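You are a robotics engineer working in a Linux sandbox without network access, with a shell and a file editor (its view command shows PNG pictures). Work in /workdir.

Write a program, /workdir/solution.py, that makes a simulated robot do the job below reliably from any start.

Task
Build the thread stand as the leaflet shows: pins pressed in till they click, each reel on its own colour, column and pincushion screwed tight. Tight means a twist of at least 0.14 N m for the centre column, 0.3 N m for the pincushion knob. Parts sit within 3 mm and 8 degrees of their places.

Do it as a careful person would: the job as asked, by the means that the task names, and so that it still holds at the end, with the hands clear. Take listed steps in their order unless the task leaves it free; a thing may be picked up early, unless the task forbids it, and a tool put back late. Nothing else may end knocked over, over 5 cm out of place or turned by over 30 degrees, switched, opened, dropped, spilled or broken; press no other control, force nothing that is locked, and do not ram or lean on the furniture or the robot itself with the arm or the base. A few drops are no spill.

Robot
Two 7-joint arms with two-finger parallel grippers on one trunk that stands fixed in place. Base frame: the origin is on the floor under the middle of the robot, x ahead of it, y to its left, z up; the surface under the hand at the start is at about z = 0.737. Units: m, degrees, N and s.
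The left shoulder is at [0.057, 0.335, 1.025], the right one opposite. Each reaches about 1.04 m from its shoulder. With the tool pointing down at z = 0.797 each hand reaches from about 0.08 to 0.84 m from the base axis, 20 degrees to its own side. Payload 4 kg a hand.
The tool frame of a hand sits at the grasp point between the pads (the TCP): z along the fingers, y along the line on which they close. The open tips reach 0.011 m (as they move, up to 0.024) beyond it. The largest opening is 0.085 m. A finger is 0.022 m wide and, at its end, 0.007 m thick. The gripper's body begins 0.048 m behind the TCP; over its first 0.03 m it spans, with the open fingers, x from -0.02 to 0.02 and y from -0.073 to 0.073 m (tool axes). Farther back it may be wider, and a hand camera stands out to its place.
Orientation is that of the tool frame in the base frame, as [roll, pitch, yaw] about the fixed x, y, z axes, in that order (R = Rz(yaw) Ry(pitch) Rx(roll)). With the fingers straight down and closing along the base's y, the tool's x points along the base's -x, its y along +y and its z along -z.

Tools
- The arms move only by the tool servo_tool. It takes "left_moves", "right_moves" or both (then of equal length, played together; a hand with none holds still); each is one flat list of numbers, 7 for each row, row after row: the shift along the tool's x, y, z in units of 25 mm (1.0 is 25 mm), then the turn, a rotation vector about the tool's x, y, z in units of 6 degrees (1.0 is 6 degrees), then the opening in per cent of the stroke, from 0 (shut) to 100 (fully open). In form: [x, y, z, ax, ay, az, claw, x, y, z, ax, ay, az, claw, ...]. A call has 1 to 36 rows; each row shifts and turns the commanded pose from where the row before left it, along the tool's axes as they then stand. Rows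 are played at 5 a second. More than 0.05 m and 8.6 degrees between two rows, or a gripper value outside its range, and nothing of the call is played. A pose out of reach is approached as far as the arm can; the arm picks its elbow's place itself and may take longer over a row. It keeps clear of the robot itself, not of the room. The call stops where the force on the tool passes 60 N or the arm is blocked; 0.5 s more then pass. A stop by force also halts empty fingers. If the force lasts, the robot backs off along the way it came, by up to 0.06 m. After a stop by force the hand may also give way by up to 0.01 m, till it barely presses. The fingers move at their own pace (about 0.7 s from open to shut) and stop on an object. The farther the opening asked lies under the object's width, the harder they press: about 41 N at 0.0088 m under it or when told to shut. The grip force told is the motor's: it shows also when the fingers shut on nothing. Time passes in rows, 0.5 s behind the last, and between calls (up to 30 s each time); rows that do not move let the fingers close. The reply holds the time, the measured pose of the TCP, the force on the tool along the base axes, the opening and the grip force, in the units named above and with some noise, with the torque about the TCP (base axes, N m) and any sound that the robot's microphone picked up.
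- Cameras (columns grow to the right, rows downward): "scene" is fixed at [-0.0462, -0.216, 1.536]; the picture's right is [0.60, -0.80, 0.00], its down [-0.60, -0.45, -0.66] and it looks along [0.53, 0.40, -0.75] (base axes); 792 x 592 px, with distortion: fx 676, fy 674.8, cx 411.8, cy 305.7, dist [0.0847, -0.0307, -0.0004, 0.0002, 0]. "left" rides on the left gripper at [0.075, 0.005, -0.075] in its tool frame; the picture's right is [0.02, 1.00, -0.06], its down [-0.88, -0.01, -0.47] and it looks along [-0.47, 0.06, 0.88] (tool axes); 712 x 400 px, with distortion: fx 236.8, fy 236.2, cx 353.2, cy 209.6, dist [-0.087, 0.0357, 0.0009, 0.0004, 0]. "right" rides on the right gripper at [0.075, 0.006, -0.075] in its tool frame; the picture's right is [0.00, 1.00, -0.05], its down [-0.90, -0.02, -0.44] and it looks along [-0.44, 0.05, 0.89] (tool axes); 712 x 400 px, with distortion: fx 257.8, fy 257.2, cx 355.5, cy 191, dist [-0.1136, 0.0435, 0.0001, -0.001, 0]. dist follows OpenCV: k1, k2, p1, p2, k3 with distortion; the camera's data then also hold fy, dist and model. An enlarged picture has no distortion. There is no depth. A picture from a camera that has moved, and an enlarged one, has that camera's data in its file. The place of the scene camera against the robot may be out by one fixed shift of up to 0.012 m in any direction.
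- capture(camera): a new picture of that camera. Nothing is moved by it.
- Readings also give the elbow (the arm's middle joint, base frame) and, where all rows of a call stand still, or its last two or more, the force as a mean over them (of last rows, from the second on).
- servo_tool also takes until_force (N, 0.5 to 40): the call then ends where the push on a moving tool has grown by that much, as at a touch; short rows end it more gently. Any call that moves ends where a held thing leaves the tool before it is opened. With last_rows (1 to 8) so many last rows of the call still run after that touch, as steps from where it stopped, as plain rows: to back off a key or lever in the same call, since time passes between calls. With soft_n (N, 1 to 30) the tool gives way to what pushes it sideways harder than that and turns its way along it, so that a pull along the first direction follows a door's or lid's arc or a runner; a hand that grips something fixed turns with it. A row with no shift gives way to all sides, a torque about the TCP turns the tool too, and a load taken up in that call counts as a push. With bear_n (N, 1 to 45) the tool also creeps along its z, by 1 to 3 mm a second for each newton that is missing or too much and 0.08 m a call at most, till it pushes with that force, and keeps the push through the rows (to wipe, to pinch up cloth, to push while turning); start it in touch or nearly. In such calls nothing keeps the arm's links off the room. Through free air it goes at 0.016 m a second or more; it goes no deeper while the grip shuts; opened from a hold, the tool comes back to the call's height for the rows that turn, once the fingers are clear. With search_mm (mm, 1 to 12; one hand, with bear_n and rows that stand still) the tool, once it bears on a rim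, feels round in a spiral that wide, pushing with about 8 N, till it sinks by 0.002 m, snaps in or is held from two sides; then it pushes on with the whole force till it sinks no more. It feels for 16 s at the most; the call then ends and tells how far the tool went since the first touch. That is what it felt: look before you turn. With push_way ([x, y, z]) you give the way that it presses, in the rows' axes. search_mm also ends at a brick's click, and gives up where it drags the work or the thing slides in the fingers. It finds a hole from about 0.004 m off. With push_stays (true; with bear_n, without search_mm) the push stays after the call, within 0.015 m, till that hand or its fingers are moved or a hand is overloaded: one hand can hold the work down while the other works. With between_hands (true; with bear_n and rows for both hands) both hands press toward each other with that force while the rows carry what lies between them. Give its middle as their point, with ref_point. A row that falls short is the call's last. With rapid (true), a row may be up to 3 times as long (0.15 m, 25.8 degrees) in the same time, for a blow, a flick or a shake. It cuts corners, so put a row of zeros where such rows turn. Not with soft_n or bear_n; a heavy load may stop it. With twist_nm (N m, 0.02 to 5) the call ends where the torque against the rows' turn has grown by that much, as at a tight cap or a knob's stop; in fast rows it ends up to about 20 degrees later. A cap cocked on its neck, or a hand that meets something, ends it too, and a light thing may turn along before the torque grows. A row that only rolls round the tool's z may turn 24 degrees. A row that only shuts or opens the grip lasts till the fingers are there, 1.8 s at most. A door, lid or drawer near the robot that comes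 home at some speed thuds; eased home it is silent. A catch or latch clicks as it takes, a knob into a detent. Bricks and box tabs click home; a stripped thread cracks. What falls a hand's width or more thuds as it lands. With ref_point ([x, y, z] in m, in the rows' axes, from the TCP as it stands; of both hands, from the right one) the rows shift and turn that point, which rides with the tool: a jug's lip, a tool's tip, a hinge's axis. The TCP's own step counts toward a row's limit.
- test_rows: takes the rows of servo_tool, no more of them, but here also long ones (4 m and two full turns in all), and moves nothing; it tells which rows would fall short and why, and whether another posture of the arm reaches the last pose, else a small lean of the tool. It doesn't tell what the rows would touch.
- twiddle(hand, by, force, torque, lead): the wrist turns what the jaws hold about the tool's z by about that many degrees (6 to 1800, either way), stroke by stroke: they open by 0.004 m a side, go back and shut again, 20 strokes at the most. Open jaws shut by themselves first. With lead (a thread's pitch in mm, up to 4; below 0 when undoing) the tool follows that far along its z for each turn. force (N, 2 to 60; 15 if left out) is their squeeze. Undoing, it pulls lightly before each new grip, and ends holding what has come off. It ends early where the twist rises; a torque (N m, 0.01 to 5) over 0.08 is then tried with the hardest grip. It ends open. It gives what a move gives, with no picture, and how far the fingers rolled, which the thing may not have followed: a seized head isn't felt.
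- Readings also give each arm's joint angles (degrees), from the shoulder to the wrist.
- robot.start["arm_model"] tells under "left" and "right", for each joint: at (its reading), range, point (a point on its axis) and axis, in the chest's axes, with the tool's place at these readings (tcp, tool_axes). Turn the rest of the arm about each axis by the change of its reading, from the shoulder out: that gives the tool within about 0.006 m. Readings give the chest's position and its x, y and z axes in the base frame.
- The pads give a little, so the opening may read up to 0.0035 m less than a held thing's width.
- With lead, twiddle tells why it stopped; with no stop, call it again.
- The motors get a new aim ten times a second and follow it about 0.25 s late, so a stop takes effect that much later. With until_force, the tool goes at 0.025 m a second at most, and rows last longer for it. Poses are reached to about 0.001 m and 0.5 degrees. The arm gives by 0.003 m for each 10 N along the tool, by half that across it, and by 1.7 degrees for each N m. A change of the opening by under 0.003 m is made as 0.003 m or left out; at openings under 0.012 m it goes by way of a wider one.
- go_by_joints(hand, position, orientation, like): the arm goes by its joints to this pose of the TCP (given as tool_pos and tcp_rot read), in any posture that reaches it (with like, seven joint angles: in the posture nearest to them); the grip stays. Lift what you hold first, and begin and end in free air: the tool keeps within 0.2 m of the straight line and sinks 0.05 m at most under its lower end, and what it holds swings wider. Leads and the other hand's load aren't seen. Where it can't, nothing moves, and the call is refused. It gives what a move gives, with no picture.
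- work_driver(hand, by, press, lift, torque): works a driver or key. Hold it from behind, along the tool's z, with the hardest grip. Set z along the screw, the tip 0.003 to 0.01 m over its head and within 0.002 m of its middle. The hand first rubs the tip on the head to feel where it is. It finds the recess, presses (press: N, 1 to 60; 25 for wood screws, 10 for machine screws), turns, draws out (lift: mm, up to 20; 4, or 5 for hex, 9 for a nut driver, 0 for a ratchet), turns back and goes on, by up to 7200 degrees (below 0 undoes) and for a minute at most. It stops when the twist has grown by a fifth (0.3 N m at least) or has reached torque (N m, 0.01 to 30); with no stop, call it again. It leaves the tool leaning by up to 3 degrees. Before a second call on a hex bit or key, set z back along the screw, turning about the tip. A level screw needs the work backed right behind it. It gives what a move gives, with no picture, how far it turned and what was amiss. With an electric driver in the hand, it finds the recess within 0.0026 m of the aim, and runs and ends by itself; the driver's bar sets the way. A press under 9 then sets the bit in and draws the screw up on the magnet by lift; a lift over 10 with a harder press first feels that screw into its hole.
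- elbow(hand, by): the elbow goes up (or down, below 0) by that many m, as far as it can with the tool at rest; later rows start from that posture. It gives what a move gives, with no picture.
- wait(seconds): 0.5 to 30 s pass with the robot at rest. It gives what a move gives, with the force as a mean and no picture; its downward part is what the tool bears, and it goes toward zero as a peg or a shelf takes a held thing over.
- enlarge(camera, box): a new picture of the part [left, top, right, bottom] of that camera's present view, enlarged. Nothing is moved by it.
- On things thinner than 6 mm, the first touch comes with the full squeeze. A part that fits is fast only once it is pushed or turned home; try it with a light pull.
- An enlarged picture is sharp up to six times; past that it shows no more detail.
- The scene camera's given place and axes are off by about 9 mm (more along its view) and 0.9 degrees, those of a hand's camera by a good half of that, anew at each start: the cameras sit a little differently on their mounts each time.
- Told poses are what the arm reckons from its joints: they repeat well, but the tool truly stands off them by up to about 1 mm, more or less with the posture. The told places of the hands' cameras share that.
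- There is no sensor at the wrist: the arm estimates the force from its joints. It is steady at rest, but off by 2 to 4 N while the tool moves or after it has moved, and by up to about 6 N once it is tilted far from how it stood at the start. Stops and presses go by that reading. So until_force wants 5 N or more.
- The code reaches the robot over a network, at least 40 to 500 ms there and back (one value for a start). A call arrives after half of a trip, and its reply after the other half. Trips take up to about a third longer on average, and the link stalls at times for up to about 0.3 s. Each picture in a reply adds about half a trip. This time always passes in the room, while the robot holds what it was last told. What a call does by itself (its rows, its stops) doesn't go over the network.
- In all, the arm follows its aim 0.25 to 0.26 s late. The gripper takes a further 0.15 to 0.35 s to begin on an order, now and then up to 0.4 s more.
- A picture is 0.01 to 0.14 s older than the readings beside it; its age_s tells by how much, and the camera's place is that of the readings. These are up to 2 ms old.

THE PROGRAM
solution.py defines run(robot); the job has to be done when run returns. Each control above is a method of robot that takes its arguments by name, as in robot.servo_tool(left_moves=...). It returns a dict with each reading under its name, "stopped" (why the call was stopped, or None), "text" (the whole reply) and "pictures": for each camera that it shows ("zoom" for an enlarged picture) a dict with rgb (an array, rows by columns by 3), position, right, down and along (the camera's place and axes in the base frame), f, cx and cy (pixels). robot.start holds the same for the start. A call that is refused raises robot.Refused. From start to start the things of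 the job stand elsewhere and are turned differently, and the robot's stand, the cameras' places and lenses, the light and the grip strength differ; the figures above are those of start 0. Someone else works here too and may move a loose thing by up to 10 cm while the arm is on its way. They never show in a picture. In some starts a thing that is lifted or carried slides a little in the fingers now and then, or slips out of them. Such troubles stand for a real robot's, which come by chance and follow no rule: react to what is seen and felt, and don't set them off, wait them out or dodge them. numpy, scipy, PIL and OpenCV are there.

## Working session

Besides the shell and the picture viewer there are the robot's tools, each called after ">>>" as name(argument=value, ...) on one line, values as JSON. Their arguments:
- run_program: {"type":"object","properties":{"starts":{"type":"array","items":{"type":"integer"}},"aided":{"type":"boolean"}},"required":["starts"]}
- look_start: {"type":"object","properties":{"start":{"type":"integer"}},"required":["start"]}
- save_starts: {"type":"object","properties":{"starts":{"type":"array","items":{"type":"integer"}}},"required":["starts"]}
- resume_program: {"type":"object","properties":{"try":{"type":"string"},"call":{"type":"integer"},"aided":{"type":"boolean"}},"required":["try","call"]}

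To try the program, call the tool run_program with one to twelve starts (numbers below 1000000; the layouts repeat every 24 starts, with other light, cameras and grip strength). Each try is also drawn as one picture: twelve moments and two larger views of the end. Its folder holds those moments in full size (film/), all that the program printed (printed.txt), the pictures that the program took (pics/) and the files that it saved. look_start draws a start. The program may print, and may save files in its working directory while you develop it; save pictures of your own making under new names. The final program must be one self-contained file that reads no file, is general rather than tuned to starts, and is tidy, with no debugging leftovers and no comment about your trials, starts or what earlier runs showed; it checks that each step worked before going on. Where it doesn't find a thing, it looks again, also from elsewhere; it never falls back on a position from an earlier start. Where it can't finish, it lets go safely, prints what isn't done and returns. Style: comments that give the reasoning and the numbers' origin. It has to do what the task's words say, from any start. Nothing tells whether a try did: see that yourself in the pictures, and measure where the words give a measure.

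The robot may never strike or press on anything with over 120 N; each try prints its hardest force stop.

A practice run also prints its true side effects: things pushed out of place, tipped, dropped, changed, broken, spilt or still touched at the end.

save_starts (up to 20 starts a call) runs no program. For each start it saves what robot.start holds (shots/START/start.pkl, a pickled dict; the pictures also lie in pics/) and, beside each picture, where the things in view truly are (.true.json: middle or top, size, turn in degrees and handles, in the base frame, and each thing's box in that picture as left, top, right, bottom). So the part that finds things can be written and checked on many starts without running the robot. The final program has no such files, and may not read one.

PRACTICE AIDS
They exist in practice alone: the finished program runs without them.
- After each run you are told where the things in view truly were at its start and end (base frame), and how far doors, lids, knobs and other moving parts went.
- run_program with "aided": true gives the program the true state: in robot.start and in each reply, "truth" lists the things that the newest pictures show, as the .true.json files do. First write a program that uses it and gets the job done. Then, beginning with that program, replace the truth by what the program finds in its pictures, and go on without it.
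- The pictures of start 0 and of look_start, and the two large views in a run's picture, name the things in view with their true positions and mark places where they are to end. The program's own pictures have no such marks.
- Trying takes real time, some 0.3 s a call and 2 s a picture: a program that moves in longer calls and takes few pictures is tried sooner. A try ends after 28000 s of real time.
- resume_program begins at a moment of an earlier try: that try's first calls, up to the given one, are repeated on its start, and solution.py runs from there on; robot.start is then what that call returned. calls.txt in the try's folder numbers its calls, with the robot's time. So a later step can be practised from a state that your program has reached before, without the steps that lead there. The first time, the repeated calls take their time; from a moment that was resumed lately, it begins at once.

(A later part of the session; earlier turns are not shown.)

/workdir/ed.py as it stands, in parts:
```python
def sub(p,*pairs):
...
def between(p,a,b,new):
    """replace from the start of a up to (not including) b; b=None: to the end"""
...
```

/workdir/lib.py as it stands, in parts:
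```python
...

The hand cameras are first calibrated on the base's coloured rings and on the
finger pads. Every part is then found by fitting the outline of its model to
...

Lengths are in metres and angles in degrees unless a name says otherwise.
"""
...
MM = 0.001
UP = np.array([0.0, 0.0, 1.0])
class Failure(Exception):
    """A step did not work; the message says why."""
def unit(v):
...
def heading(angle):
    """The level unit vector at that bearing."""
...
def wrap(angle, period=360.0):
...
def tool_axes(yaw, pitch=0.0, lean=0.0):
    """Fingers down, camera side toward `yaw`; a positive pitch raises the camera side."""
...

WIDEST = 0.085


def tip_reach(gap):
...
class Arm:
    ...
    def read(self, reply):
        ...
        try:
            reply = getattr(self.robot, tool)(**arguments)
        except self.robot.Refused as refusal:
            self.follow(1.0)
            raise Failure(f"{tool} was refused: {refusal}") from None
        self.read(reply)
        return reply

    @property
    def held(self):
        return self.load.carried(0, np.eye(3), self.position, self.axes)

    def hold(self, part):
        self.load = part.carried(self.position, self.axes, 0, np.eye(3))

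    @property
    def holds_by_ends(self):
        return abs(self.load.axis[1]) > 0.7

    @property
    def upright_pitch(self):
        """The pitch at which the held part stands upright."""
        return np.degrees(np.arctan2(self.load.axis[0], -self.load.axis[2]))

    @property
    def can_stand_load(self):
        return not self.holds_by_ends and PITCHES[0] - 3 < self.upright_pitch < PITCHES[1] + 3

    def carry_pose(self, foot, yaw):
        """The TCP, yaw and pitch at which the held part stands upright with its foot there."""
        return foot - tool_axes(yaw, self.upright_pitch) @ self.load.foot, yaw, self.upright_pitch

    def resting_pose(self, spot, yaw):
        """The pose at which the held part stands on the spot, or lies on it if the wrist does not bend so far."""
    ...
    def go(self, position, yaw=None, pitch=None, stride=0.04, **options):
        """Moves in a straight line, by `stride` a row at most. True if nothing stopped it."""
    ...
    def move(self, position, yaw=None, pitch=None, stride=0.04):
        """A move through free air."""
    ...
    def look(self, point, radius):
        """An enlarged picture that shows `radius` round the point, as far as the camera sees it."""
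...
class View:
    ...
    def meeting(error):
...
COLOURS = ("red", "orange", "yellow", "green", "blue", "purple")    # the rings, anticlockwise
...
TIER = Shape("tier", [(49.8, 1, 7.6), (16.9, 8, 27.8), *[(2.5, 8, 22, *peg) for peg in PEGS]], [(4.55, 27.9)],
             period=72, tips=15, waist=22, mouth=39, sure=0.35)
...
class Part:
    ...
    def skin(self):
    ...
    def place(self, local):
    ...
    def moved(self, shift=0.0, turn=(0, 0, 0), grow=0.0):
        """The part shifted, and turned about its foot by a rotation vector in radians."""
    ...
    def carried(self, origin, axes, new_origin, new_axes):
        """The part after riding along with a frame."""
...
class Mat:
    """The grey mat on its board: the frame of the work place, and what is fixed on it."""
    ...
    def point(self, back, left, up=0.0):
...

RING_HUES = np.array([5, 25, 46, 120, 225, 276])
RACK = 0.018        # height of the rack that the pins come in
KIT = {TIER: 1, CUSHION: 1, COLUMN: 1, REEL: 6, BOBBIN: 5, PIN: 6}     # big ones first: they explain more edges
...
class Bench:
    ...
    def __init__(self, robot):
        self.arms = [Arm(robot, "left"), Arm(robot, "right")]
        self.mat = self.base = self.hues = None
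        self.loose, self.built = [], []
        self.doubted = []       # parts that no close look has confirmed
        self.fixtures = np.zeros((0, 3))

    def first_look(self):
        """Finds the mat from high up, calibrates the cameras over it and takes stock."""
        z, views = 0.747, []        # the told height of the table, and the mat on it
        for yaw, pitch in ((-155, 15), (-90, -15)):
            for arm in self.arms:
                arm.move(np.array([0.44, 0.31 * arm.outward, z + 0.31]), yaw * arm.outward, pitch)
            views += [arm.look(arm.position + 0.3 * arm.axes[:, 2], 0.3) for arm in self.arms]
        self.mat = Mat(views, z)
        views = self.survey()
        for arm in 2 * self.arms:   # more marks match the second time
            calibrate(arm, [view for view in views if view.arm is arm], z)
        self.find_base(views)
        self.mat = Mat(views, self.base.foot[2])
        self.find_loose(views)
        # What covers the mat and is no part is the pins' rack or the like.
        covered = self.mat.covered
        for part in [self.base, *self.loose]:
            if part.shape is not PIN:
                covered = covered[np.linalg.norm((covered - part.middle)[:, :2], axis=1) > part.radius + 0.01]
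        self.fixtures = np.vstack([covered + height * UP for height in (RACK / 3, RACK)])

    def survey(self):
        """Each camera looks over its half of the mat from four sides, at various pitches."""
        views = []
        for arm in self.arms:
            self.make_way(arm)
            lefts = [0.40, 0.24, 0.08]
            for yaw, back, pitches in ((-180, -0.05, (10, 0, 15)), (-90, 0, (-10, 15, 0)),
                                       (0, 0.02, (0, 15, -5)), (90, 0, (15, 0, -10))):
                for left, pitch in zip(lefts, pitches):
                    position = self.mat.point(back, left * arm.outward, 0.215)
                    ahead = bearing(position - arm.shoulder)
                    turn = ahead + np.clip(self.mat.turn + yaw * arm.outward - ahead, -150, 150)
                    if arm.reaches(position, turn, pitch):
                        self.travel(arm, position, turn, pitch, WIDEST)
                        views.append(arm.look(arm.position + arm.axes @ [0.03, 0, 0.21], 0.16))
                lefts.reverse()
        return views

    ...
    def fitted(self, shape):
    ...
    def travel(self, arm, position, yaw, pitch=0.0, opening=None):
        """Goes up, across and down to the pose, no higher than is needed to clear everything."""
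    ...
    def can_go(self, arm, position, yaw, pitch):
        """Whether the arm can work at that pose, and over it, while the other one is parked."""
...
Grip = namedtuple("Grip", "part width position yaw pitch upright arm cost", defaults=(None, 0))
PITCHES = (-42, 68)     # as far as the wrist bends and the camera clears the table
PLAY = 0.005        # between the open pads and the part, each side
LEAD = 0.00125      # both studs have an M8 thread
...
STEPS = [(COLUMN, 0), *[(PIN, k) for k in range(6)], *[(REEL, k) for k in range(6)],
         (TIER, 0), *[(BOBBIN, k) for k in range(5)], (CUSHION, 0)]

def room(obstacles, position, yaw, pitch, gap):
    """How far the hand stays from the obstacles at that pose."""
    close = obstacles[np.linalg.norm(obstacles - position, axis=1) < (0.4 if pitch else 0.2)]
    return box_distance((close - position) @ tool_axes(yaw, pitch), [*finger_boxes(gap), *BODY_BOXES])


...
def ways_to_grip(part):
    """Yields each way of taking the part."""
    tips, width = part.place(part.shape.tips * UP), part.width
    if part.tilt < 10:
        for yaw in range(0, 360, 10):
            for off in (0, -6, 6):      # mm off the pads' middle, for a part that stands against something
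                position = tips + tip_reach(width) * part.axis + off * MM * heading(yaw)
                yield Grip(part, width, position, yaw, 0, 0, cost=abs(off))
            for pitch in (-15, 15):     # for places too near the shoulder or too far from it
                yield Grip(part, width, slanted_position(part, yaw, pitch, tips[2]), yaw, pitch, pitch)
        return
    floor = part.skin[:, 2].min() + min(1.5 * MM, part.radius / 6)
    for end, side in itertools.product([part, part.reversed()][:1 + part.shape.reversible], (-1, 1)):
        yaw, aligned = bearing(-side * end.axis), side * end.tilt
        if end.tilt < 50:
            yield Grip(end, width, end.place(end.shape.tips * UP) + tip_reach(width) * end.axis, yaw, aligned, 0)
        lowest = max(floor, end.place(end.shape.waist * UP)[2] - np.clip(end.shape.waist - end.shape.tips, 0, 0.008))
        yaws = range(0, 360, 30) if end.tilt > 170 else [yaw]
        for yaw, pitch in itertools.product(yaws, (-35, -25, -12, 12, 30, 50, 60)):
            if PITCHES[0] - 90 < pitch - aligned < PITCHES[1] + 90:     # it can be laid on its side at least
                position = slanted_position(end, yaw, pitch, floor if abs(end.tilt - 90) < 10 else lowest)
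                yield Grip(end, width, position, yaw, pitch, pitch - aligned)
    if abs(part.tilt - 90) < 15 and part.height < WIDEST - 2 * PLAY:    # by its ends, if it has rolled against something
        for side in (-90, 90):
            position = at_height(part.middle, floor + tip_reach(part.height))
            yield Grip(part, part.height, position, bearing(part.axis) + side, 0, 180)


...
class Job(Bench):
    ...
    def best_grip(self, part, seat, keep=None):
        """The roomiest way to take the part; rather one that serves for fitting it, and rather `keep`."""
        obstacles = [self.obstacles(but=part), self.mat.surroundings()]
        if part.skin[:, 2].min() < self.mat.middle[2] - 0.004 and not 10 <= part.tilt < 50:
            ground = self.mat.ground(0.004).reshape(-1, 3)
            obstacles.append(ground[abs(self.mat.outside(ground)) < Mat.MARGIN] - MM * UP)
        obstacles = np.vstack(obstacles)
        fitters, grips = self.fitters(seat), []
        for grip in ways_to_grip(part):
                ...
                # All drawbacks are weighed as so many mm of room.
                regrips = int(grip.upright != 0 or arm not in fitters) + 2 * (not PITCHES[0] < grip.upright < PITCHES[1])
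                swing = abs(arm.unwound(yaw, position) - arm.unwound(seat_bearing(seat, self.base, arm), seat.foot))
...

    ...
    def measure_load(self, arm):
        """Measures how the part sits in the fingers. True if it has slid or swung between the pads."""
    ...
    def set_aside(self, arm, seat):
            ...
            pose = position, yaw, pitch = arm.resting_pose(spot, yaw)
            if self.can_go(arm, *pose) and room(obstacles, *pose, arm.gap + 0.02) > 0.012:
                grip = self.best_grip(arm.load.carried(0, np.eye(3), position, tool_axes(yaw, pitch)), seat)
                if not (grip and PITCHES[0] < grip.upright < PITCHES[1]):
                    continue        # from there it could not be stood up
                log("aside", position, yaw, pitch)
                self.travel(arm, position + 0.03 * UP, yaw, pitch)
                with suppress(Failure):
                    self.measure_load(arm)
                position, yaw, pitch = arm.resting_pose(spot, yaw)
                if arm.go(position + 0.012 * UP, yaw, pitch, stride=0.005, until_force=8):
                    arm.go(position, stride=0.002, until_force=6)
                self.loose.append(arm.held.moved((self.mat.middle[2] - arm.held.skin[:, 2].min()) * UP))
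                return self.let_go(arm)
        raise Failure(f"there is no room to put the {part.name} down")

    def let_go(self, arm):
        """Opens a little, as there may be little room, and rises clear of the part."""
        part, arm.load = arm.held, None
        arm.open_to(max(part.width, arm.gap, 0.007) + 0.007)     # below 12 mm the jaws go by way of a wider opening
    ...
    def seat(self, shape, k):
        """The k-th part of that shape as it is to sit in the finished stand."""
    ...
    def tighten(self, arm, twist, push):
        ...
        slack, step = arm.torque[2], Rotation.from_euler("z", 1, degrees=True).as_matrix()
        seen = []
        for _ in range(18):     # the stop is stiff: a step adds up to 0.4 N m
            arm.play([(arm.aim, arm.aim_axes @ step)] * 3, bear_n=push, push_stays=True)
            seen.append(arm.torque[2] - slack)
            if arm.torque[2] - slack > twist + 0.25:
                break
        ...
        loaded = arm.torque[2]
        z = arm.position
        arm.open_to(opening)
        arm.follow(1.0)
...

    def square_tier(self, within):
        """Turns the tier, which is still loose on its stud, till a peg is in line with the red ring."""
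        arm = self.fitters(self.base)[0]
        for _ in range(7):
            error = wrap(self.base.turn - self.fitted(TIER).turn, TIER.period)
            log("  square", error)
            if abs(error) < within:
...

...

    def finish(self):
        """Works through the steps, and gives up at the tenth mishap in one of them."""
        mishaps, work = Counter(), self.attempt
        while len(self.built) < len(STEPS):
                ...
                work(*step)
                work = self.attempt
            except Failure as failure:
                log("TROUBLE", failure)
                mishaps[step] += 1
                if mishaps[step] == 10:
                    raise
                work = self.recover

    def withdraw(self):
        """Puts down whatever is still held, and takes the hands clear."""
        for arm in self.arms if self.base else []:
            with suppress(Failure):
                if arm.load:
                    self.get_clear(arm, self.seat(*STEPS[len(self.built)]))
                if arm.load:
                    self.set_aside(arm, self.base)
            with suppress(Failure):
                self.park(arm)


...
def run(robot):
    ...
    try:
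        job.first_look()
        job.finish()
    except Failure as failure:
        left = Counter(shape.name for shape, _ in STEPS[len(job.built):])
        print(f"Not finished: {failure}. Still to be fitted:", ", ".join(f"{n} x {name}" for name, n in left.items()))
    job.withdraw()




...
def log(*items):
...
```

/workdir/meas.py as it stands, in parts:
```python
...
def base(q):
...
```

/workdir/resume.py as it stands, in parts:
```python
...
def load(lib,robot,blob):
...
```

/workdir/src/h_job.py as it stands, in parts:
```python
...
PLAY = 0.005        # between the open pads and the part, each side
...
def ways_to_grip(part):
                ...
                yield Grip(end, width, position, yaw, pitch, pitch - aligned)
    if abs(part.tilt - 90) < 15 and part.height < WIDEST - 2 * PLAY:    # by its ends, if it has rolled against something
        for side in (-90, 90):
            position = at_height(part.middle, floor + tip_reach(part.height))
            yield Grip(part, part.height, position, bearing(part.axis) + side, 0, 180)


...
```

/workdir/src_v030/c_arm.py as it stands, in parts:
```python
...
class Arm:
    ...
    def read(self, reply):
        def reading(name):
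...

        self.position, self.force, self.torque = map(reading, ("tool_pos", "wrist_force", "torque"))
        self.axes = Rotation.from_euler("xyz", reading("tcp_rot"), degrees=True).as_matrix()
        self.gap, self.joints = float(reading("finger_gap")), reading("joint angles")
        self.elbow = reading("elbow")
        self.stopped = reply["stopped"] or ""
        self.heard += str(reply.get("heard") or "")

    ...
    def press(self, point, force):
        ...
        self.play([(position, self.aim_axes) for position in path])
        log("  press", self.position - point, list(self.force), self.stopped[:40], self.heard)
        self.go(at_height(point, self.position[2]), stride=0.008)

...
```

>>> resume_program(try="030_start20", call=868, aided=true)

```text
start 20: the program ran to its end; ended at 2127 s after 199 calls; force stops 0; side effects: none; picture: runs/033_start20/film.png
truly, at the start (base frame, m): thread stand base middle [0.444, 0.102, 0.757], turned -93.0 degrees; red cotton reel middle [0.36, 0.268, 0.761], turned -34.0 degrees; orange cotton reel middle [0.315, 0.098, 0.761], turned 99.0 degrees; yellow cotton reel middle [0.297, 0.502, 0.761], turned -96.0 degrees; green cotton reel middle [0.275, 0.222, 0.761], turned 60.0 degrees; blue cotton reel middle [0.418, 0.354, 0.761], turned 112.0 degrees; purple cotton reel middle [0.416, 0.524, 0.761], turned 128.0 degrees; wound bobbin middle [0.272, 0.112, 0.745], turned 169.0 degrees; wound bobbin middle [0.476, -0.085, 0.745], turned -81.0 degrees; wound bobbin middle [0.392, -0.391, 0.736], turned 135.0 degrees; wound bobbin middle [0.271, -0.189, 0.745], turned -116.0 degrees; wound bobbin middle [0.246, 0.003, 0.736], turned 21.0 degrees; bobbin tier middle [0.543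, -0.254, 0.753], turned 3.0 degrees; spool pin middle [0.531, 0.273, 0.77], turned -134.0 degrees; spool pin middle [0.506, 0.328, 0.77], turned 133.0 degrees; spool pin middle [0.509, 0.347, 0.77], turned 144.0 degrees
truly, at the end (base frame, m): thread stand base middle [0.445, 0.103, 0.757], turned -96.0 degrees; red cotton reel middle [0.382, 0.109, 0.785], turned -48.0 degrees; orange cotton reel middle [0.408, 0.052, 0.785], turned 104.0 degrees; yellow cotton reel middle [0.471, 0.046, 0.785], turned -92.0 degrees; green cotton reel middle [0.507, 0.096, 0.785], turned 66.0 degrees; blue cotton reel middle [0.481, 0.153, 0.785], turned 117.0 degrees; purple cotton reel middle [0.419, 0.16, 0.785], turned 133.0 degrees; wound bobbin middle [0.41, 0.107, 0.861], turned -104.0 degrees; wound bobbin middle [0.472, 0.078, 0.861], turned -109.0 degrees; wound bobbin middle [0.477, 0.12, 0.861], turned 81.0 degrees; wound bobbin middle [0.43, 0.07, 0.861], turned -75.0 degrees; wound bobbin middle [0.439, 0.138, 0.861], turned -72.0 degrees; bobbin tier middle [0.445, 0.103, 0.861], turned -25.0 degrees; spool pin middle [0.382, 0.109, 0.782], turned -160.0 degrees; spool pin middle [0.481, 0.154, 0.782], turned 106.0 degrees; spool pin middle [0.418, 0.16, 0.782], turned 150.0 degrees
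real 1111 cpu 35
```

```bash
cd /workdir && cut -c1-170 runs/033_start20/log.txt; cat src/d_view.py src/f_mat.py
```

```text
78 base base (444.5 102.6 739.7) s0.987 tilt0.0 174 0.604 [10.8 26.6 46.3 114 221 292]
78   sight (0.2 0.1 0.0) -1.63 0.624
78   seated (-0.2 -0.1 4.9) -0 0.113
78 collect pincushion (459.1 299.2 777.6) s0.987 tilt179.6 1.71
78 STEP pincushion 0
78   square 1.63
90 inspect pincushion (459.5 298.9 777.9) s0.987 tilt179.1 0.763 (0.4 -0.3 0.3) [0.767 0.767 0.753]
90 pick left 9.07 330 -25 154
96   gap -0.000329 (0.7 -0.2 0.8) 
97 aside (334.6 -64.2 768.5) 30 65.8
102   load (0.0 0.2 0.0) [0.624 0.628] (0.6 0.0 -0.5) -1.09
120 inspect pincushion (335.0 -59.8 759.8) s0.992 tilt84.7 0.71 (-4.5 1.7 -1.8) [0.691 0.701 0.733]
120 pick right 4.25 31.2 -25 59.7
126   gap 0.000438 (0.7 0.2 -0.5) 
127 aside (324.9 -49.4 761.9) 300 59.5
134   load SLID (-2.0 1.2 -0.0) [0.805 0.848] (-0.9 -0.1 -2.0) -0.74
150 inspect pincushion (326.3 -51.7 739.1) s0.998 tilt0.0 0.738 (-0.1 0.5 -0.6) [0.763 0.708 0.734]
150 pick right -13.2 50 0 0
156   gap -0.000122 (0.1 0.0 0.3) 
158   load (-0.1 -0.0 0.0) [0.603 0.606] (-0.2 -0.1 -0.3) -0.926
161   load (-0.0 0.2 -0.0) [0.558 0.563] (-0.2 0.1 -0.2) -0.896
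162   sight (0.1 0.1 0.0) -1.72 0.698
162   stud (-0.5 -0.0 0.0)
164   touch (-0.0 -0.0 -0.0) 0
169   down (-0.2 -0.1 6.9) stopped in row 8 (ri 
170   twiddle (-0.3 -0.3 -2.0) 2 1.94e+03  
172   twiddle (-0.6 0.2 -3.4) 4 2e+03  
174   twiddle (0.0 0.0 -5.7) 5.75 2.08e+03 the twist at the wrist rose to the torque asked for 
181   tighten [0.16 0.17 0.32 0.66] 0.63 (-0.5 -0.2 -3.3) 
194 base base (444.7 103.0 739.7) s0.987 tilt0.0 174 0.745 [9.9 26.2 46.6 124 223 280]
194   sight (0.2 -0.4 0.0) -1.89 0.466
194   seated (0.0 -0.1 -0.3) -0 0.707
# ---------------------------------------------------------------- pictures

def camera_axes(picture):
    return Rotation.from_matrix(np.stack([picture[k] for k in ("right", "down", "along")], 1)).as_matrix()


def sample(image, pixels):
    """The image at these (column, row) places, a 2-D array of them; 0 outside."""
    return cv2.remap(image, np.ascontiguousarray(pixels, np.float32), None, cv2.INTER_LINEAR)


def table_grid(z, step):
    """Points at height z over all that the arms can reach of the table."""
    x, y = np.meshgrid(np.arange(0.1, 0.92, step), np.arange(-0.8, 0.9, step), indexing="ij")
    return np.stack([x, y, np.full_like(x, z)], -1)


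class View:
    """An enlarged picture of a hand's camera, which is a plain pinhole picture."""

    def __init__(self, arm, picture):
        self.arm, self.tcp, self.tool, self.gap = arm, arm.position, arm.axes, arm.gap
        self.rgb = np.ascontiguousarray(picture["rgb"], np.uint8)
        self.smooth = cv2.GaussianBlur(np.float32(self.rgb), (0, 0), 0.8)
        self.f = picture["f"]
        self.centre = np.array([picture["cx"], picture["cy"]]) - 0.5    # counted from pixel middles
        self.told_eye, self.told_axes = np.array(picture["position"]), camera_axes(picture)
        self.correct()

    def pose(self, error):
        """The camera's place and axes if its mount is off by `error` (mm and degrees)."""
        return (self.told_eye + self.told_axes @ error[:3] * MM,
                self.told_axes @ Rotation.from_rotvec(error[3:], degrees=True).as_matrix())

    def correct(self):
        """Takes on the arm's calibration and marks the pixels that the fingers leave free."""
        self.eye, self.axes = self.pose(self.arm.mount_error)
        self.fields = {}
        self.free = np.pad(np.ones(np.subtract(self.rgb.shape[:2], 8), np.uint8), 4)
        for box in corners(finger_boxes(self.gap)):
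            hull = cv2.convexHull(self.project(self.tcp + box @ self.tool.T).astype(np.int32))
            cv2.fillConvexPoly(self.free, hull, 0)

    def project(self, points):
        rays = (points - self.eye) @ self.axes
        return rays[..., :2] / np.maximum(rays[..., 2:], 1e-3) * self.f + self.centre

    def project_shifted(self, points, shifts):
        """As `project`, for each point after each shift. The searches spend most of their time here."""
        lens = self.axes @ [[self.f, 0, 0], [0, self.f, 0], [*self.centre, 1]]
        u, v, depth = map(np.add.outer, np.float32(shifts @ lens).T, np.float32((points - self.eye) @ lens).T)
        np.maximum(depth, 1e-3, out=depth)
        return u / depth, v / depth

    def shows(self, points):
        return sample(self.free, self.project(points)[None])[0] > 0

    def pixel_size(self, point):
        return float((point - self.eye) @ self.axes[:, 2] / self.f)

    def plan(self, grid):
        """The picture laid out on a grid of points, and which of them it shows."""
        pixels = self.project(grid)
        return sample(self.rgb, pixels), sample(self.free, pixels)

    def edge_field(self, width):
        """Which way the edges run, as cosine and sine of twice their angle, and where it is free.

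        An edge counts by how it stands out from its surroundings: the faint one of a grey
        bobbin on the grey mat counts in full, the table's grain hardly.
        """
        if width not in self.fields:
            image = cv2.GaussianBlur(np.float32(self.rgb), (0, 0), 0.7 * width) * width
            dx, dy = cv2.Sobel(image, -1, 1, 0) / 8, cv2.Sobel(image, -1, 0, 1) / 8
            xx, yy, xy = (cv2.GaussianBlur(p.sum(2), (0, 0), width) for p in (dx * dx, dy * dy, dx * dy))
            grain = cv2.medianBlur(np.uint8(np.minimum(8 * np.sqrt(xx + yy), 255)), 51) / 8
            strength = np.float32(self.free / (xx + yy + 3 + 2 * grain ** 2))
            self.fields[width] = np.dstack([(yy - xx) * strength, -2 * xy * strength, self.free])
        return self.fields[width]

    def edge_offsets(self, points, across, reach):
        """How far `across` from each point the likeliest edge lies, and whether there is one."""
        if len(points) == 0:
            return np.zeros(0), np.zeros(0, bool)
        pitch = self.pixel_size(points.mean(0)) / 2
        ticks = pitch * np.arange(-int(reach / pitch) - 2, int(reach / pitch) + 3)
        lines = sample(self.smooth, self.project(points[:, None] + across[:, None] * ticks[:, None]))
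        slope = np.linalg.norm(lines[:, 2:] - lines[:, :-2], axis=2)
        before, peak, after, ticks = slope[:, :-2], slope[:, 1:-1], slope[:, 2:], ticks[2:-2]
        merit = peak * ((peak > before) & (peak >= after)) * np.exp(-(ticks / reach) ** 2)
        best = np.arange(len(points)), merit.argmax(1)
        summit = 0.5 * (before - after)[best] / np.minimum((before - 2 * peak + after)[best], -1e-6)
        return ticks[best[1]] + summit * pitch, (merit[best] > 2) & self.shows(points)


def common_marks(views, z):
    """Marks (wood grain, holes, corners) found in two views: both views' numbers and rays."""
    grid = table_grid(z, MM)
    plans = []
    for view in views:
        # Laid out on the table, all views show a mark the same way up and the same size.
        rgb, shown = view.plan(grid)
        grey = cv2.cvtColor(rgb, cv2.COLOR_RGB2GRAY).astype(np.float32)
        grey -= cv2.GaussianBlur(grey, (0, 0), 15)
        grey /= np.sqrt(cv2.GaussianBlur(grey ** 2, (0, 0), 15)) + 4
        shown &= np.linalg.norm(grid - view.eye, axis=-1) < 1.6 * (view.eye[2] - z)
        plans.append((np.uint8(np.clip(128 + 50 * grey, 0, 255)), cv2.erode(shown, np.ones((41, 41)))))
    pairs, rays = [], []
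    for i, j in itertools.combinations(range(len(views)), 2):
        (first, first_shown), (second, second_shown) = plans[i], plans[j]
        here = cv2.goodFeaturesToTrack(first, 60, 0.02, 10, mask=first_shown & second_shown, blockSize=7)
        if here is None:
            continue
        there, found, _ = cv2.calcOpticalFlowPyrLK(first, second, here, None, winSize=(15, 15), maxLevel=2)
        back = cv2.calcOpticalFlowPyrLK(second, first, there, None, winSize=(15, 15), maxLevel=2)[0]
        sure = (found[:, 0] > 0) & (np.linalg.norm(back - here, axis=2)[:, 0] < 0.3)
        for a, b in zip(here[sure, 0], there[sure, 0]):
            patches = cv2.getRectSubPix(first, (15, 15), a), cv2.getRectSubPix(second, (15, 15), b)
            if cv2.matchTemplate(*patches, cv2.TM_CCOEFF_NORMED)[0, 0] > 0.88:
                pairs.append((i, j))
                rays.append([unit(grid[0, 0] + np.r_[cell[::-1], 0] * MM - view.eye) @ view.axes
                             for view, cell in ((views[i], a), (views[j], b))])
    return np.array(pairs), np.array(rays)


def calibrate(arm, views, z):
    """Finds the error of the camera's mount: with the right one, the two rays to a mark meet.

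    Returns the marks' places.
    """
    pairs, rays = common_marks(views, z)
    if len(pairs) < 40:
        raise Failure(f"the {arm.side} camera sees too little to be calibrated")

    def meeting(error):
        eyes, axes = (np.array(x)[pairs] for x in zip(*(view.pose(error) for view in views)))
        a, b = np.einsum("nkij,nkj->kni", axes, rays)
        across, between = np.cross(a, b), eyes[:, 1] - eyes[:, 0]
        depth = (np.cross(between, b) * across).sum(1) / (across ** 2).sum(1)
        return (between * unit(across)).sum(1) / MM, eyes[:, 0] + a * depth[:, None]

    error = arm.mount_error
    for slack in (8.0, 3.0, 1.0, 0.3):
        error = least_squares(lambda e: meeting(e)[0], error, loss="cauchy", f_scale=slack).x
    miss, marks = meeting(error)
    if np.median(abs(miss)) > 1.0:
        raise Failure(f"the {arm.side} camera's pictures do not agree with each other")
    arm.mount_error = error
    for view in views:
        view.correct()
    return marks[abs(miss) < 0.6]


# ---------------------------------------------------------------- the mat

def warmth(rgb):
    """Red over blue as a logarithm: near 0 on the grey mat, over 0.5 on wood, in light or shade."""
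    rgb = np.float32(rgb) + 4
    return np.log(rgb[..., 0] / rgb[..., 2])


class Mat:
    """The grey mat on its board: the frame of the work place, and what is fixed on it."""

    STEP = 0.003
    THICK = 0.009
    MARGIN = 0.010      # bare board round the grey

    def __init__(self, views, z):
        grid = table_grid(z, self.STEP)
        ahead = (abs(grid[..., 0] - 0.47) < 0.1) & (abs(grid[..., 1] - 0.08) < 0.3)
        greys, seen = 0, 0
        for arm in {view.arm for view in views}:    # each camera has its own colour cast
            plans = [view.plan(grid) for view in views if view.arm is arm]
            warm = np.array([cv2.blur(warmth(rgb), (3, 3)) for rgb, _ in plans])
            shown = np.array([mask > 0 for _, mask in plans])
            greys = greys + (shown & (warm < np.percentile(warm[shown & ahead], 20) + 0.27)).sum(0)
            seen = seen + shown.sum(0)
        # Opening cuts the bridges that grey parts on the edge make to the room's floor.
        wide = cv2.morphologyEx(np.uint8(greys > seen / 2), cv2.MORPH_OPEN, np.ones((11, 11), np.uint8))
        patches = cv2.connectedComponents(wide, connectivity=4)[1]
        sizes = np.bincount(patches[ahead & (wide > 0)], minlength=2)
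        if sizes.max() * self.STEP ** 2 < 0.015:
            raise Failure("the mat is not to be seen")
        contours = cv2.findContours(np.uint8(patches == sizes.argmax()), cv2.RETR_EXTERNAL, cv2.CHAIN_APPROX_NONE)[0]
        border = grid[contours[0][:, 0, 1], contours[0][:, 0, 0]]
        middle, size, turn = cv2.minAreaRect(np.float32(border[:, :2]))

        def misfit(rectangle):
            self.middle, self.half, self.turn = at_height(rectangle, z), rectangle[2:4], rectangle[4]
            self.axes = Rotation.from_euler("z", self.turn, degrees=True).as_matrix()
            return self.outside(border) + self.STEP / 2

        misfit(least_squares(misfit, [*middle, *np.sort(size) / 2, wrap(turn, 90)], loss="cauchy", f_scale=0.003).x)
        # What hides the mat from every side stands on it.
        self.covered = grid[(self.outside(grid) < -0.006) & (seen >= 2) & (greys == 0)]

    def point(self, back, left, up=0.0):
        return self.middle + np.stack(np.broadcast_arrays(back, left, up), -1) @ self.axes.T

    def outside(self, points):
        """How far the points lie outside the grey."""
        return (abs(((points - self.middle) @ self.axes)[..., :2]) - self.half).max(-1)

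    def ground(self, step):
        """A grid of points on the mat and on the table round it, short of the leaflet."""
        deep, long = self.half
        grid = self.point(np.arange(-deep - 0.06, deep + 0.03, step)[:, None], np.arange(-long - 0.17, long + 0.17, step))
        grid[self.outside(grid) > self.MARGIN + 0.003, 2] -= self.THICK
        return grid

    def surroundings(self):
        """Points to keep away from: the leaflet, which leans back behind the mat, and the wall on the left."""
        deep, long = self.half
        up = np.arange(0, 0.6, 0.025)[:, None]
        leaflet = self.point(deep + 0.03 + 0.35 * up[:13], np.arange(-0.38, 0.38, 0.025), up[:13])
        wall = self.point(np.arange(-0.4, 0.5, 0.025), long + 0.18, up)
        return np.vstack([leaflet.reshape(-1, 3), wall.reshape(-1, 3)])
```

```bash
cd /workdir; for d in runs/02[6-8]_* runs/030_*; do [ -f $d/log.txt ] || continue; echo -n "${d#runs/} tier: "; awk '/STEP pincushion/{p=1} p && /sight/{printf "%s ", $6}' $d/log.txt | cut -c1-40 | tr -d '\n'; echo -n " | tighten: "; grep tighten $d/log.txt | sed -E 's/.*\] ([-0-9.e]+) .*/\1/' | tr '\n' ' '; echo -n " | slips: "; grep "slipped" $d/log.txt | awk '{printf "%s ", $(NF-5)}'; echo; done
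```

```text
026_start11 tier: 1.32 0.93  | tighten: 0.24 0.58  | slips: tier 
026_start15 tier:  | tighten: 0.42  | slips: 
026_start22 tier:  | tighten: 0.28  | slips: 
026_start5 tier: 1.42 -0.55  | tighten: 0.43 0.63  | slips: 
027_start1 tier: -0.868 -1.09  | tighten: 0.57 0.75  | slips: 
027_start15 tier: 1.43 1.05  | tighten: 0.35 0.63  | slips: column reel 
027_start2 tier: -0.287 -0.159  | tighten: 0.53 0.77  | slips: column pin tier 
027_start22 tier: -0.658 -0.99  | tighten: 0.53 0.31 0.81  | slips: reel 
028_start0 tier: -1.65 -1.64  | tighten: 0.55 0.68  | slips: pin 
028_start10 tier: 1.68 1.56  | tighten: 0.43 0.44  | slips: 
028_start12 tier: -1.2 -1.53 -1.44  | tighten: 0.56 0.63  | slips: pin 
028_start14 tier: 0.0595 -0.233  | tighten: 0.61 0.7  | slips: 
028_start4 tier: -2.1 -2.66  | tighten: 0.22 0.5  | slips: 
028_start6 tier:  | tighten:  | slips: 
028_start7 tier: 0.867 0.392  | tighten: 0.37 0.62  | slips: 
028_start9 tier: 0.23 0.0199 0.288  | tighten: 0.49 0.77  | slips: 
030_start10 tier: -1.76 -2.57  | tighten: 0.37 0.61  | slips: pin reel 
030_start16 tier: -0.174 -0.0162  | tighten: 0.71 0.61  | slips: 
030_start17 tier: 0.119 -0.239  | tighten: 0.58 0.64  | slips: reel 
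030_start18 tier: -1.18 -2  | tighten: 0.32 0.62  | slips: 
030_start19 tier: 1.79 1.39  | tighten: 0.67 0.55  | slips: 
030_start20 tier: -6.71 -1.57 -1.77 -1.48 -1.44 -1.5 -1.81 | tighten: 0.39  | slips: bobbin 
030_start21 tier: -1.12 -0.774 -1.43  | tighten: 0.77 0.79  | slips: pincushion 
030_start23 tier: 0.493 0.66  | tighten: 0.81 0.61  | slips: pin reel 
030_start4 tier: -0.793 -1.22  | tighten: 0.27 0.6  | slips: 
030_start6 tier: -0.72 -0.389  | tighten: 0.72 0.88  | slips: 
```

```bash
cd /workdir && cat > /tmp/edit.py <<'E'
import sys; sys.path.insert(0,'/workdir')
from ed import *
between('a_head.py','The hand cameras are first','Lengths are in metres','''The hand cameras are first calibrated on the marks that their views of the table
have in common. Every part is then found by fitting the outline of its model to
the pictures, looked at again from close by before it is taken, and measured once
more in the fingers, from the same pose as its seat. Heights, forces and sounds
tell whether it went home, and a last look confirms it. After any mishap the whole
bench is looked over anew, and the part is taken up again wherever it now lies.

''')
sub('d_view.py',
('''    """Finds the error of the camera's mount: with the right one, the two rays to a mark meet.

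    Returns the marks' places.
    """
''','''    """Finds the error of the camera's mount: with the right one, the two rays to a mark meet."""
'''),
('''    def meeting(error):
''','''    def misses(error):
'''),
('''        across, between = np.cross(a, b), eyes[:, 1] - eyes[:, 0]
        depth = (np.cross(between, b) * across).sum(1) / (across ** 2).sum(1)
        return (between * unit(across)).sum(1) / MM, eyes[:, 0] + a * depth[:, None]
''','''        return ((eyes[:, 1] - eyes[:, 0]) * unit(np.cross(a, b))).sum(1) / MM
'''),
('''    for slack in (8.0, 3.0, 1.0, 0.3):
        error = least_squares(lambda e: meeting(e)[0], error, loss="cauchy", f_scale=slack).x
    miss, marks = meeting(error)
    if np.median(abs(miss)) > 1.0:
''','''    for slack in (8.0, 3.0, 1.0, 0.3):      # mm: from the mount's likely error down to half a pixel
        error = least_squares(misses, error, loss="cauchy", f_scale=slack).x
    if np.median(abs(misses(error))) > 1.0:
'''),
('''    return marks[abs(miss) < 0.6]
''',''))
sub('f_mat.py',
('''        grid = self.point(np.arange(-deep - 0.06, deep + 0.03, step)[:, None], np.arange(-long - 0.17, long + 0.17, step))
''','''        backs = np.arange(-deep - 0.06, deep + 0.03, step)
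        grid = self.point(backs[:, None], np.arange(-long - 0.17, long + 0.17, step))
'''))
sub('g_bench.py',
('''        self.fixtures = np.zeros((0, 3))

    def first_look(self):
        """Finds the mat from high up, calibrates the cameras over it and takes stock."""
        z, views = 0.747, []        # the told height of the table, and the mat on it
        for yaw, pitch in ((-155, 15), (-90, -15)):
            for arm in self.arms:
                arm.move(np.array([0.44, 0.31 * arm.outward, z + 0.31]), yaw * arm.outward, pitch)
            views += [arm.look(arm.position + 0.3 * arm.axes[:, 2], 0.3) for arm in self.arms]
        self.mat = Mat(views, z)
        views = self.survey()
''','''        self.fixtures = np.zeros((0, 3))
        self.mishaps = 0        # since the last part was fitted

    def first_look(self):
        """Finds the mat, calibrates the cameras over it and takes stock."""
        z = TABLE + Mat.THICK
        self.mat = self.mat or Mat(self.overview(), z)
        views = self.survey()
'''),
('''    def survey(self):
''','''    @property
    def sidestep(self):
        """When a step fails repeatedly, each look round is taken from another place."""
        return 0.03 * heading(110 * self.mishaps) * (self.mishaps > 1)

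    def overview(self):
        """Views of the whole table, from high up before each shoulder."""
        views = []
        for yaw, pitch in ((-155, 15), (-90, -15)):
            for arm in self.arms:
                arm.move([0.44, 0.31 * arm.outward, TABLE + 0.32] + self.sidestep, yaw * arm.outward, pitch)
            views += [arm.look(arm.position + 0.3 * arm.axes[:, 2], 0.3) for arm in self.arms]
        return views

    def survey(self):
'''),
('''                    position = self.mat.point(back, left * arm.outward, 0.215)
''','''                    position = self.mat.point(back, left * arm.outward, OVER_STAND) + self.sidestep
'''),
('''RING_HUES = np.array([5, 25, 46, 120, 225, 276])
''','''RING_HUES = np.array([5, 25, 46, 120, 225, 276])    # of COLOURS, roughly; reels are matched to the hues seen
TABLE = 0.737       # its rough height, to aim the first looks; the true one is measured at the base
OVER_STAND = 0.215  # at this height the open hand clears the finished stand (176 mm)
'''))
sub('h_job.py',
('''def room(obstacles,''','''def bends_to(pitch, more=0):
    """Whether the hand can take that pitch, or one within `more` of it."""
    return PITCHES[0] - more < pitch < PITCHES[1] + more


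def room(obstacles,'''),
('''if PITCHES[0] - 90 < pitch - aligned < PITCHES[1] + 90:     #''','''if bends_to(pitch - aligned, 90):       #'''),
('''2 * (not PITCHES[0] < grip.upright < PITCHES[1])''','''2 * (not bends_to(grip.upright))'''),
('''            if self.can_go(arm, *pose) and room(obstacles, *pose, arm.gap + 0.02) > 0.012:
                grip = self.best_grip(arm.load.carried(0, np.eye(3), position, tool_axes(yaw, pitch)), seat)
                if not (grip and PITCHES[0] < grip.upright < PITCHES[1]):
                    continue        # from there it could not be stood up
                log("aside", position, yaw, pitch)
                self.travel(arm, position + 0.03 * UP, yaw, pitch)
                with suppress(Failure):
                    self.measure_load(arm)
                position, yaw, pitch = arm.resting_pose(spot, yaw)
                if arm.go(position + 0.012 * UP, yaw, pitch, stride=0.005, until_force=8):
                    arm.go(position, stride=0.002, until_force=6)
                self.loose.append(arm.held.moved((self.mat.middle[2] - arm.held.skin[:, 2].min()) * UP))
                return self.let_go(arm)
        raise Failure(f"there is no room to put the {part.name} down")
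''','''            if self.can_go(arm, *pose) and room(obstacles, *pose, arm.gap + 0.02) > 0.012:
                next_grip = self.best_grip(arm.load.carried(0, np.eye(3), position, tool_axes(yaw, pitch)), seat)
                if next_grip and bends_to(next_grip.upright):
                    return self.put_down(arm, spot, yaw)
        raise Failure(f"there is no room to put the {part.name} down")

    def put_down(self, arm, spot, yaw):
        position, yaw, pitch = arm.resting_pose(spot, yaw)
        log("aside", position, yaw, pitch)
        self.travel(arm, position + 0.03 * UP, yaw, pitch)
        with suppress(Failure):     # however it sits in the fingers, the touch stops it
            self.measure_load(arm)
        position, yaw, pitch = arm.resting_pose(spot, yaw)
        if arm.go(position + 0.012 * UP, yaw, pitch, stride=0.005, until_force=8):
            arm.go(position, stride=0.002, until_force=6)
        self.loose.append(arm.held.moved((spot[2] - arm.held.skin[:, 2].min()) * UP))
        self.let_go(arm)
'''),
('''        for arm in self.arms:
            arm.heard = ""
        return True
''','''        self.mishaps = 0
        for arm in self.arms:
            arm.heard = ""
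        return True
'''),
('''        seen = []
''','''        seen = []   # dev
'''),
('''            seen.append(arm.torque[2] - slack)
''','''            seen.append(arm.torque[2] - slack)   # dev
'''),
('''        z = arm.position
''','''        z = arm.position   # dev
'''),
('''            error = wrap(self.base.turn - self.fitted(TIER).turn, TIER.period)
''','''            error = self.tier_error()
'''),
('''    def square_tier(self, within):
''','''    def tier_error(self):
        """The turn that would bring a peg of the tier in line with the red ring."""
        return wrap(self.base.turn - self.fitted(TIER).turn, TIER.period)

    def square_tier(self, within):
'''),
('''        print(f"Not finished: {failure}. Still to be fitted:", ", ".join(f"{n} x {name}" for name, n in left.items()))
''','''        listed = ", ".join(f"{count} x {name}" for name, count in left.items())
        print(f"Not finished: {failure}. Still to be fitted: {listed or 'nothing'}.")
'''))
between('h_job.py','        mishaps, work = Counter(), self.attempt','    def withdraw','''        work = self.attempt
        while len(self.built) < len(STEPS):
            try:
                if self.base:
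                    log("STEP" if work == self.attempt else "RECOVER", STEPS[len(self.built)][0].name, STEPS[len(self.built)][1])
                    work(*STEPS[len(self.built)])
                else:
                    self.first_look()
                work = self.attempt
            except Failure:
                log("TROUBLE", __import__("sys").exc_info()[1])
                self.mishaps += 1
                if self.mishaps == 10:
                    raise
                work = self.recover
        if abs(self.tier_error()) > 8:      # the task's tolerance
            raise Failure("the tier turned out of line as the pincushion came tight")

''')
sub('h_job.py',('''        job.first_look()
        job.finish()
''','''        job.build()
'''),('def finish(self)','def build(self)'),
('''PITCHES = (-42, 68)     # as far as the wrist bends and the camera clears the table
''',''),
('''def bends_to(pitch, more=0):
    """Whether the hand can take that pitch, or one within `more` of it."""
    return PITCHES[0] - more < pitch < PITCHES[1] + more


''',''))
sub('b_hand.py',('''WIDEST = 0.085

''','''WIDEST = 0.085      # the largest opening
PITCHES = (-42, 68)     # as far as the wrist bends and the camera clears the table


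def bends_to(pitch, more=0):
    """Whether the hand can take that pitch, or one within `more` of it."""
    return PITCHES[0] - more < pitch < PITCHES[1] + more

'''))
sub('c_arm.py',('PITCHES[0] - 3 < self.upright_pitch < PITCHES[1] + 3','bends_to(self.upright_pitch, 3)'))
E
python3 /tmp/edit.py && cat > build.py <<'E'
import sys,glob
files=sorted(glob.glob('/workdir/src/*.py'))
src=''.join(open(f).read() for f in files).rstrip()+'\n'
open('/workdir/lib.py','w').write(src)
final=''.join(l for f in files if not f.endswith('z_log.py') for l in open(f) if not l.strip().startswith('log(') and not l.rstrip().endswith('# dev')).rstrip()+'\n'
compile(final,'final','exec'); open('/workdir/final.py','w').write(final)
if len(sys.argv)>1:
    if sys.argv[1]!='final':
        if sys.argv[1]!='dev': src+='\n\n'+open(sys.argv[1]).read()
        src+=open('/workdir/dev_tail.py').read()
    else: src=final
    open('/workdir/solution.py','w').write(src)
E
python3 build.py dev && cat names.py | head -5 && sed 's/lib.py/final.py/g' names.py > /tmp/names.py && python3 /tmp/names.py; wc final.py
```

```text
import ast,builtins,symtable,sys
src=open(sys.argv[1] if len(sys.argv)>1 else 'lib.py').read()
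top=symtable.symtable(src,'x','exec')
g={s.get_name() for s in top.get_symbols() if s.is_assigned() or s.is_imported() or s.is_namespace()}
used=set()
unused local __init__ x
unused local __init__ y
unused local run_ons length
unused local scan to_cells
unused local __init__ arm
unused local remeasure found
unused local find_loose thread
unused local find_on_seat others
unused local find_on_seat heights
unused local find_on_seat free
unused globals {'run'}
unused defs {'__init__', 'run'}
unused attrs {'force'}
unknown attrs {'MARGIN', 'sum', 'reshape', 'append', 'THICK', 'STEP'}
long lines [1111]
 1574 10585 85080 final.py
```

```bash
cd /workdir && cat > /tmp/edit.py <<'E'
import sys; sys.path.insert(0,'/workdir')
from ed import *
sub('c_arm.py',('''self.position, self.force, self.torque = map(reading, ("tool_pos", "wrist_force", "torque"))''',
'''self.position, self.torque, self.elbow = map(reading, ("tool_pos", "torque", "elbow"))'''),
('''        self.elbow = reading("elbow")
''',''),('list(self.force), ',''))
sub('h_job.py',('''    if abs(part.tilt - 90) < 15 and part.height < WIDEST - 2 * PLAY:    # by its ends, if it has rolled against something
        for side in (-90, 90):
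''','''    if abs(part.tilt - 90) < 15 and part.height < WIDEST - 2 * PLAY:
        for side in (-90, 90):      # by its ends, for a part that has rolled against something
'''))
E
python3 /tmp/edit.py && python3 build.py dev && python3 names.py final.py | tail -5; sed -i 's/job.finish()/job.build()/' resume.py
```

```text
unused globals {'run'}
unused defs {'run', '__init__'}
unused attrs set()
unknown attrs {'sum', 'MARGIN', 'STEP', 'reshape', 'THICK', 'append'}
long lines []
```

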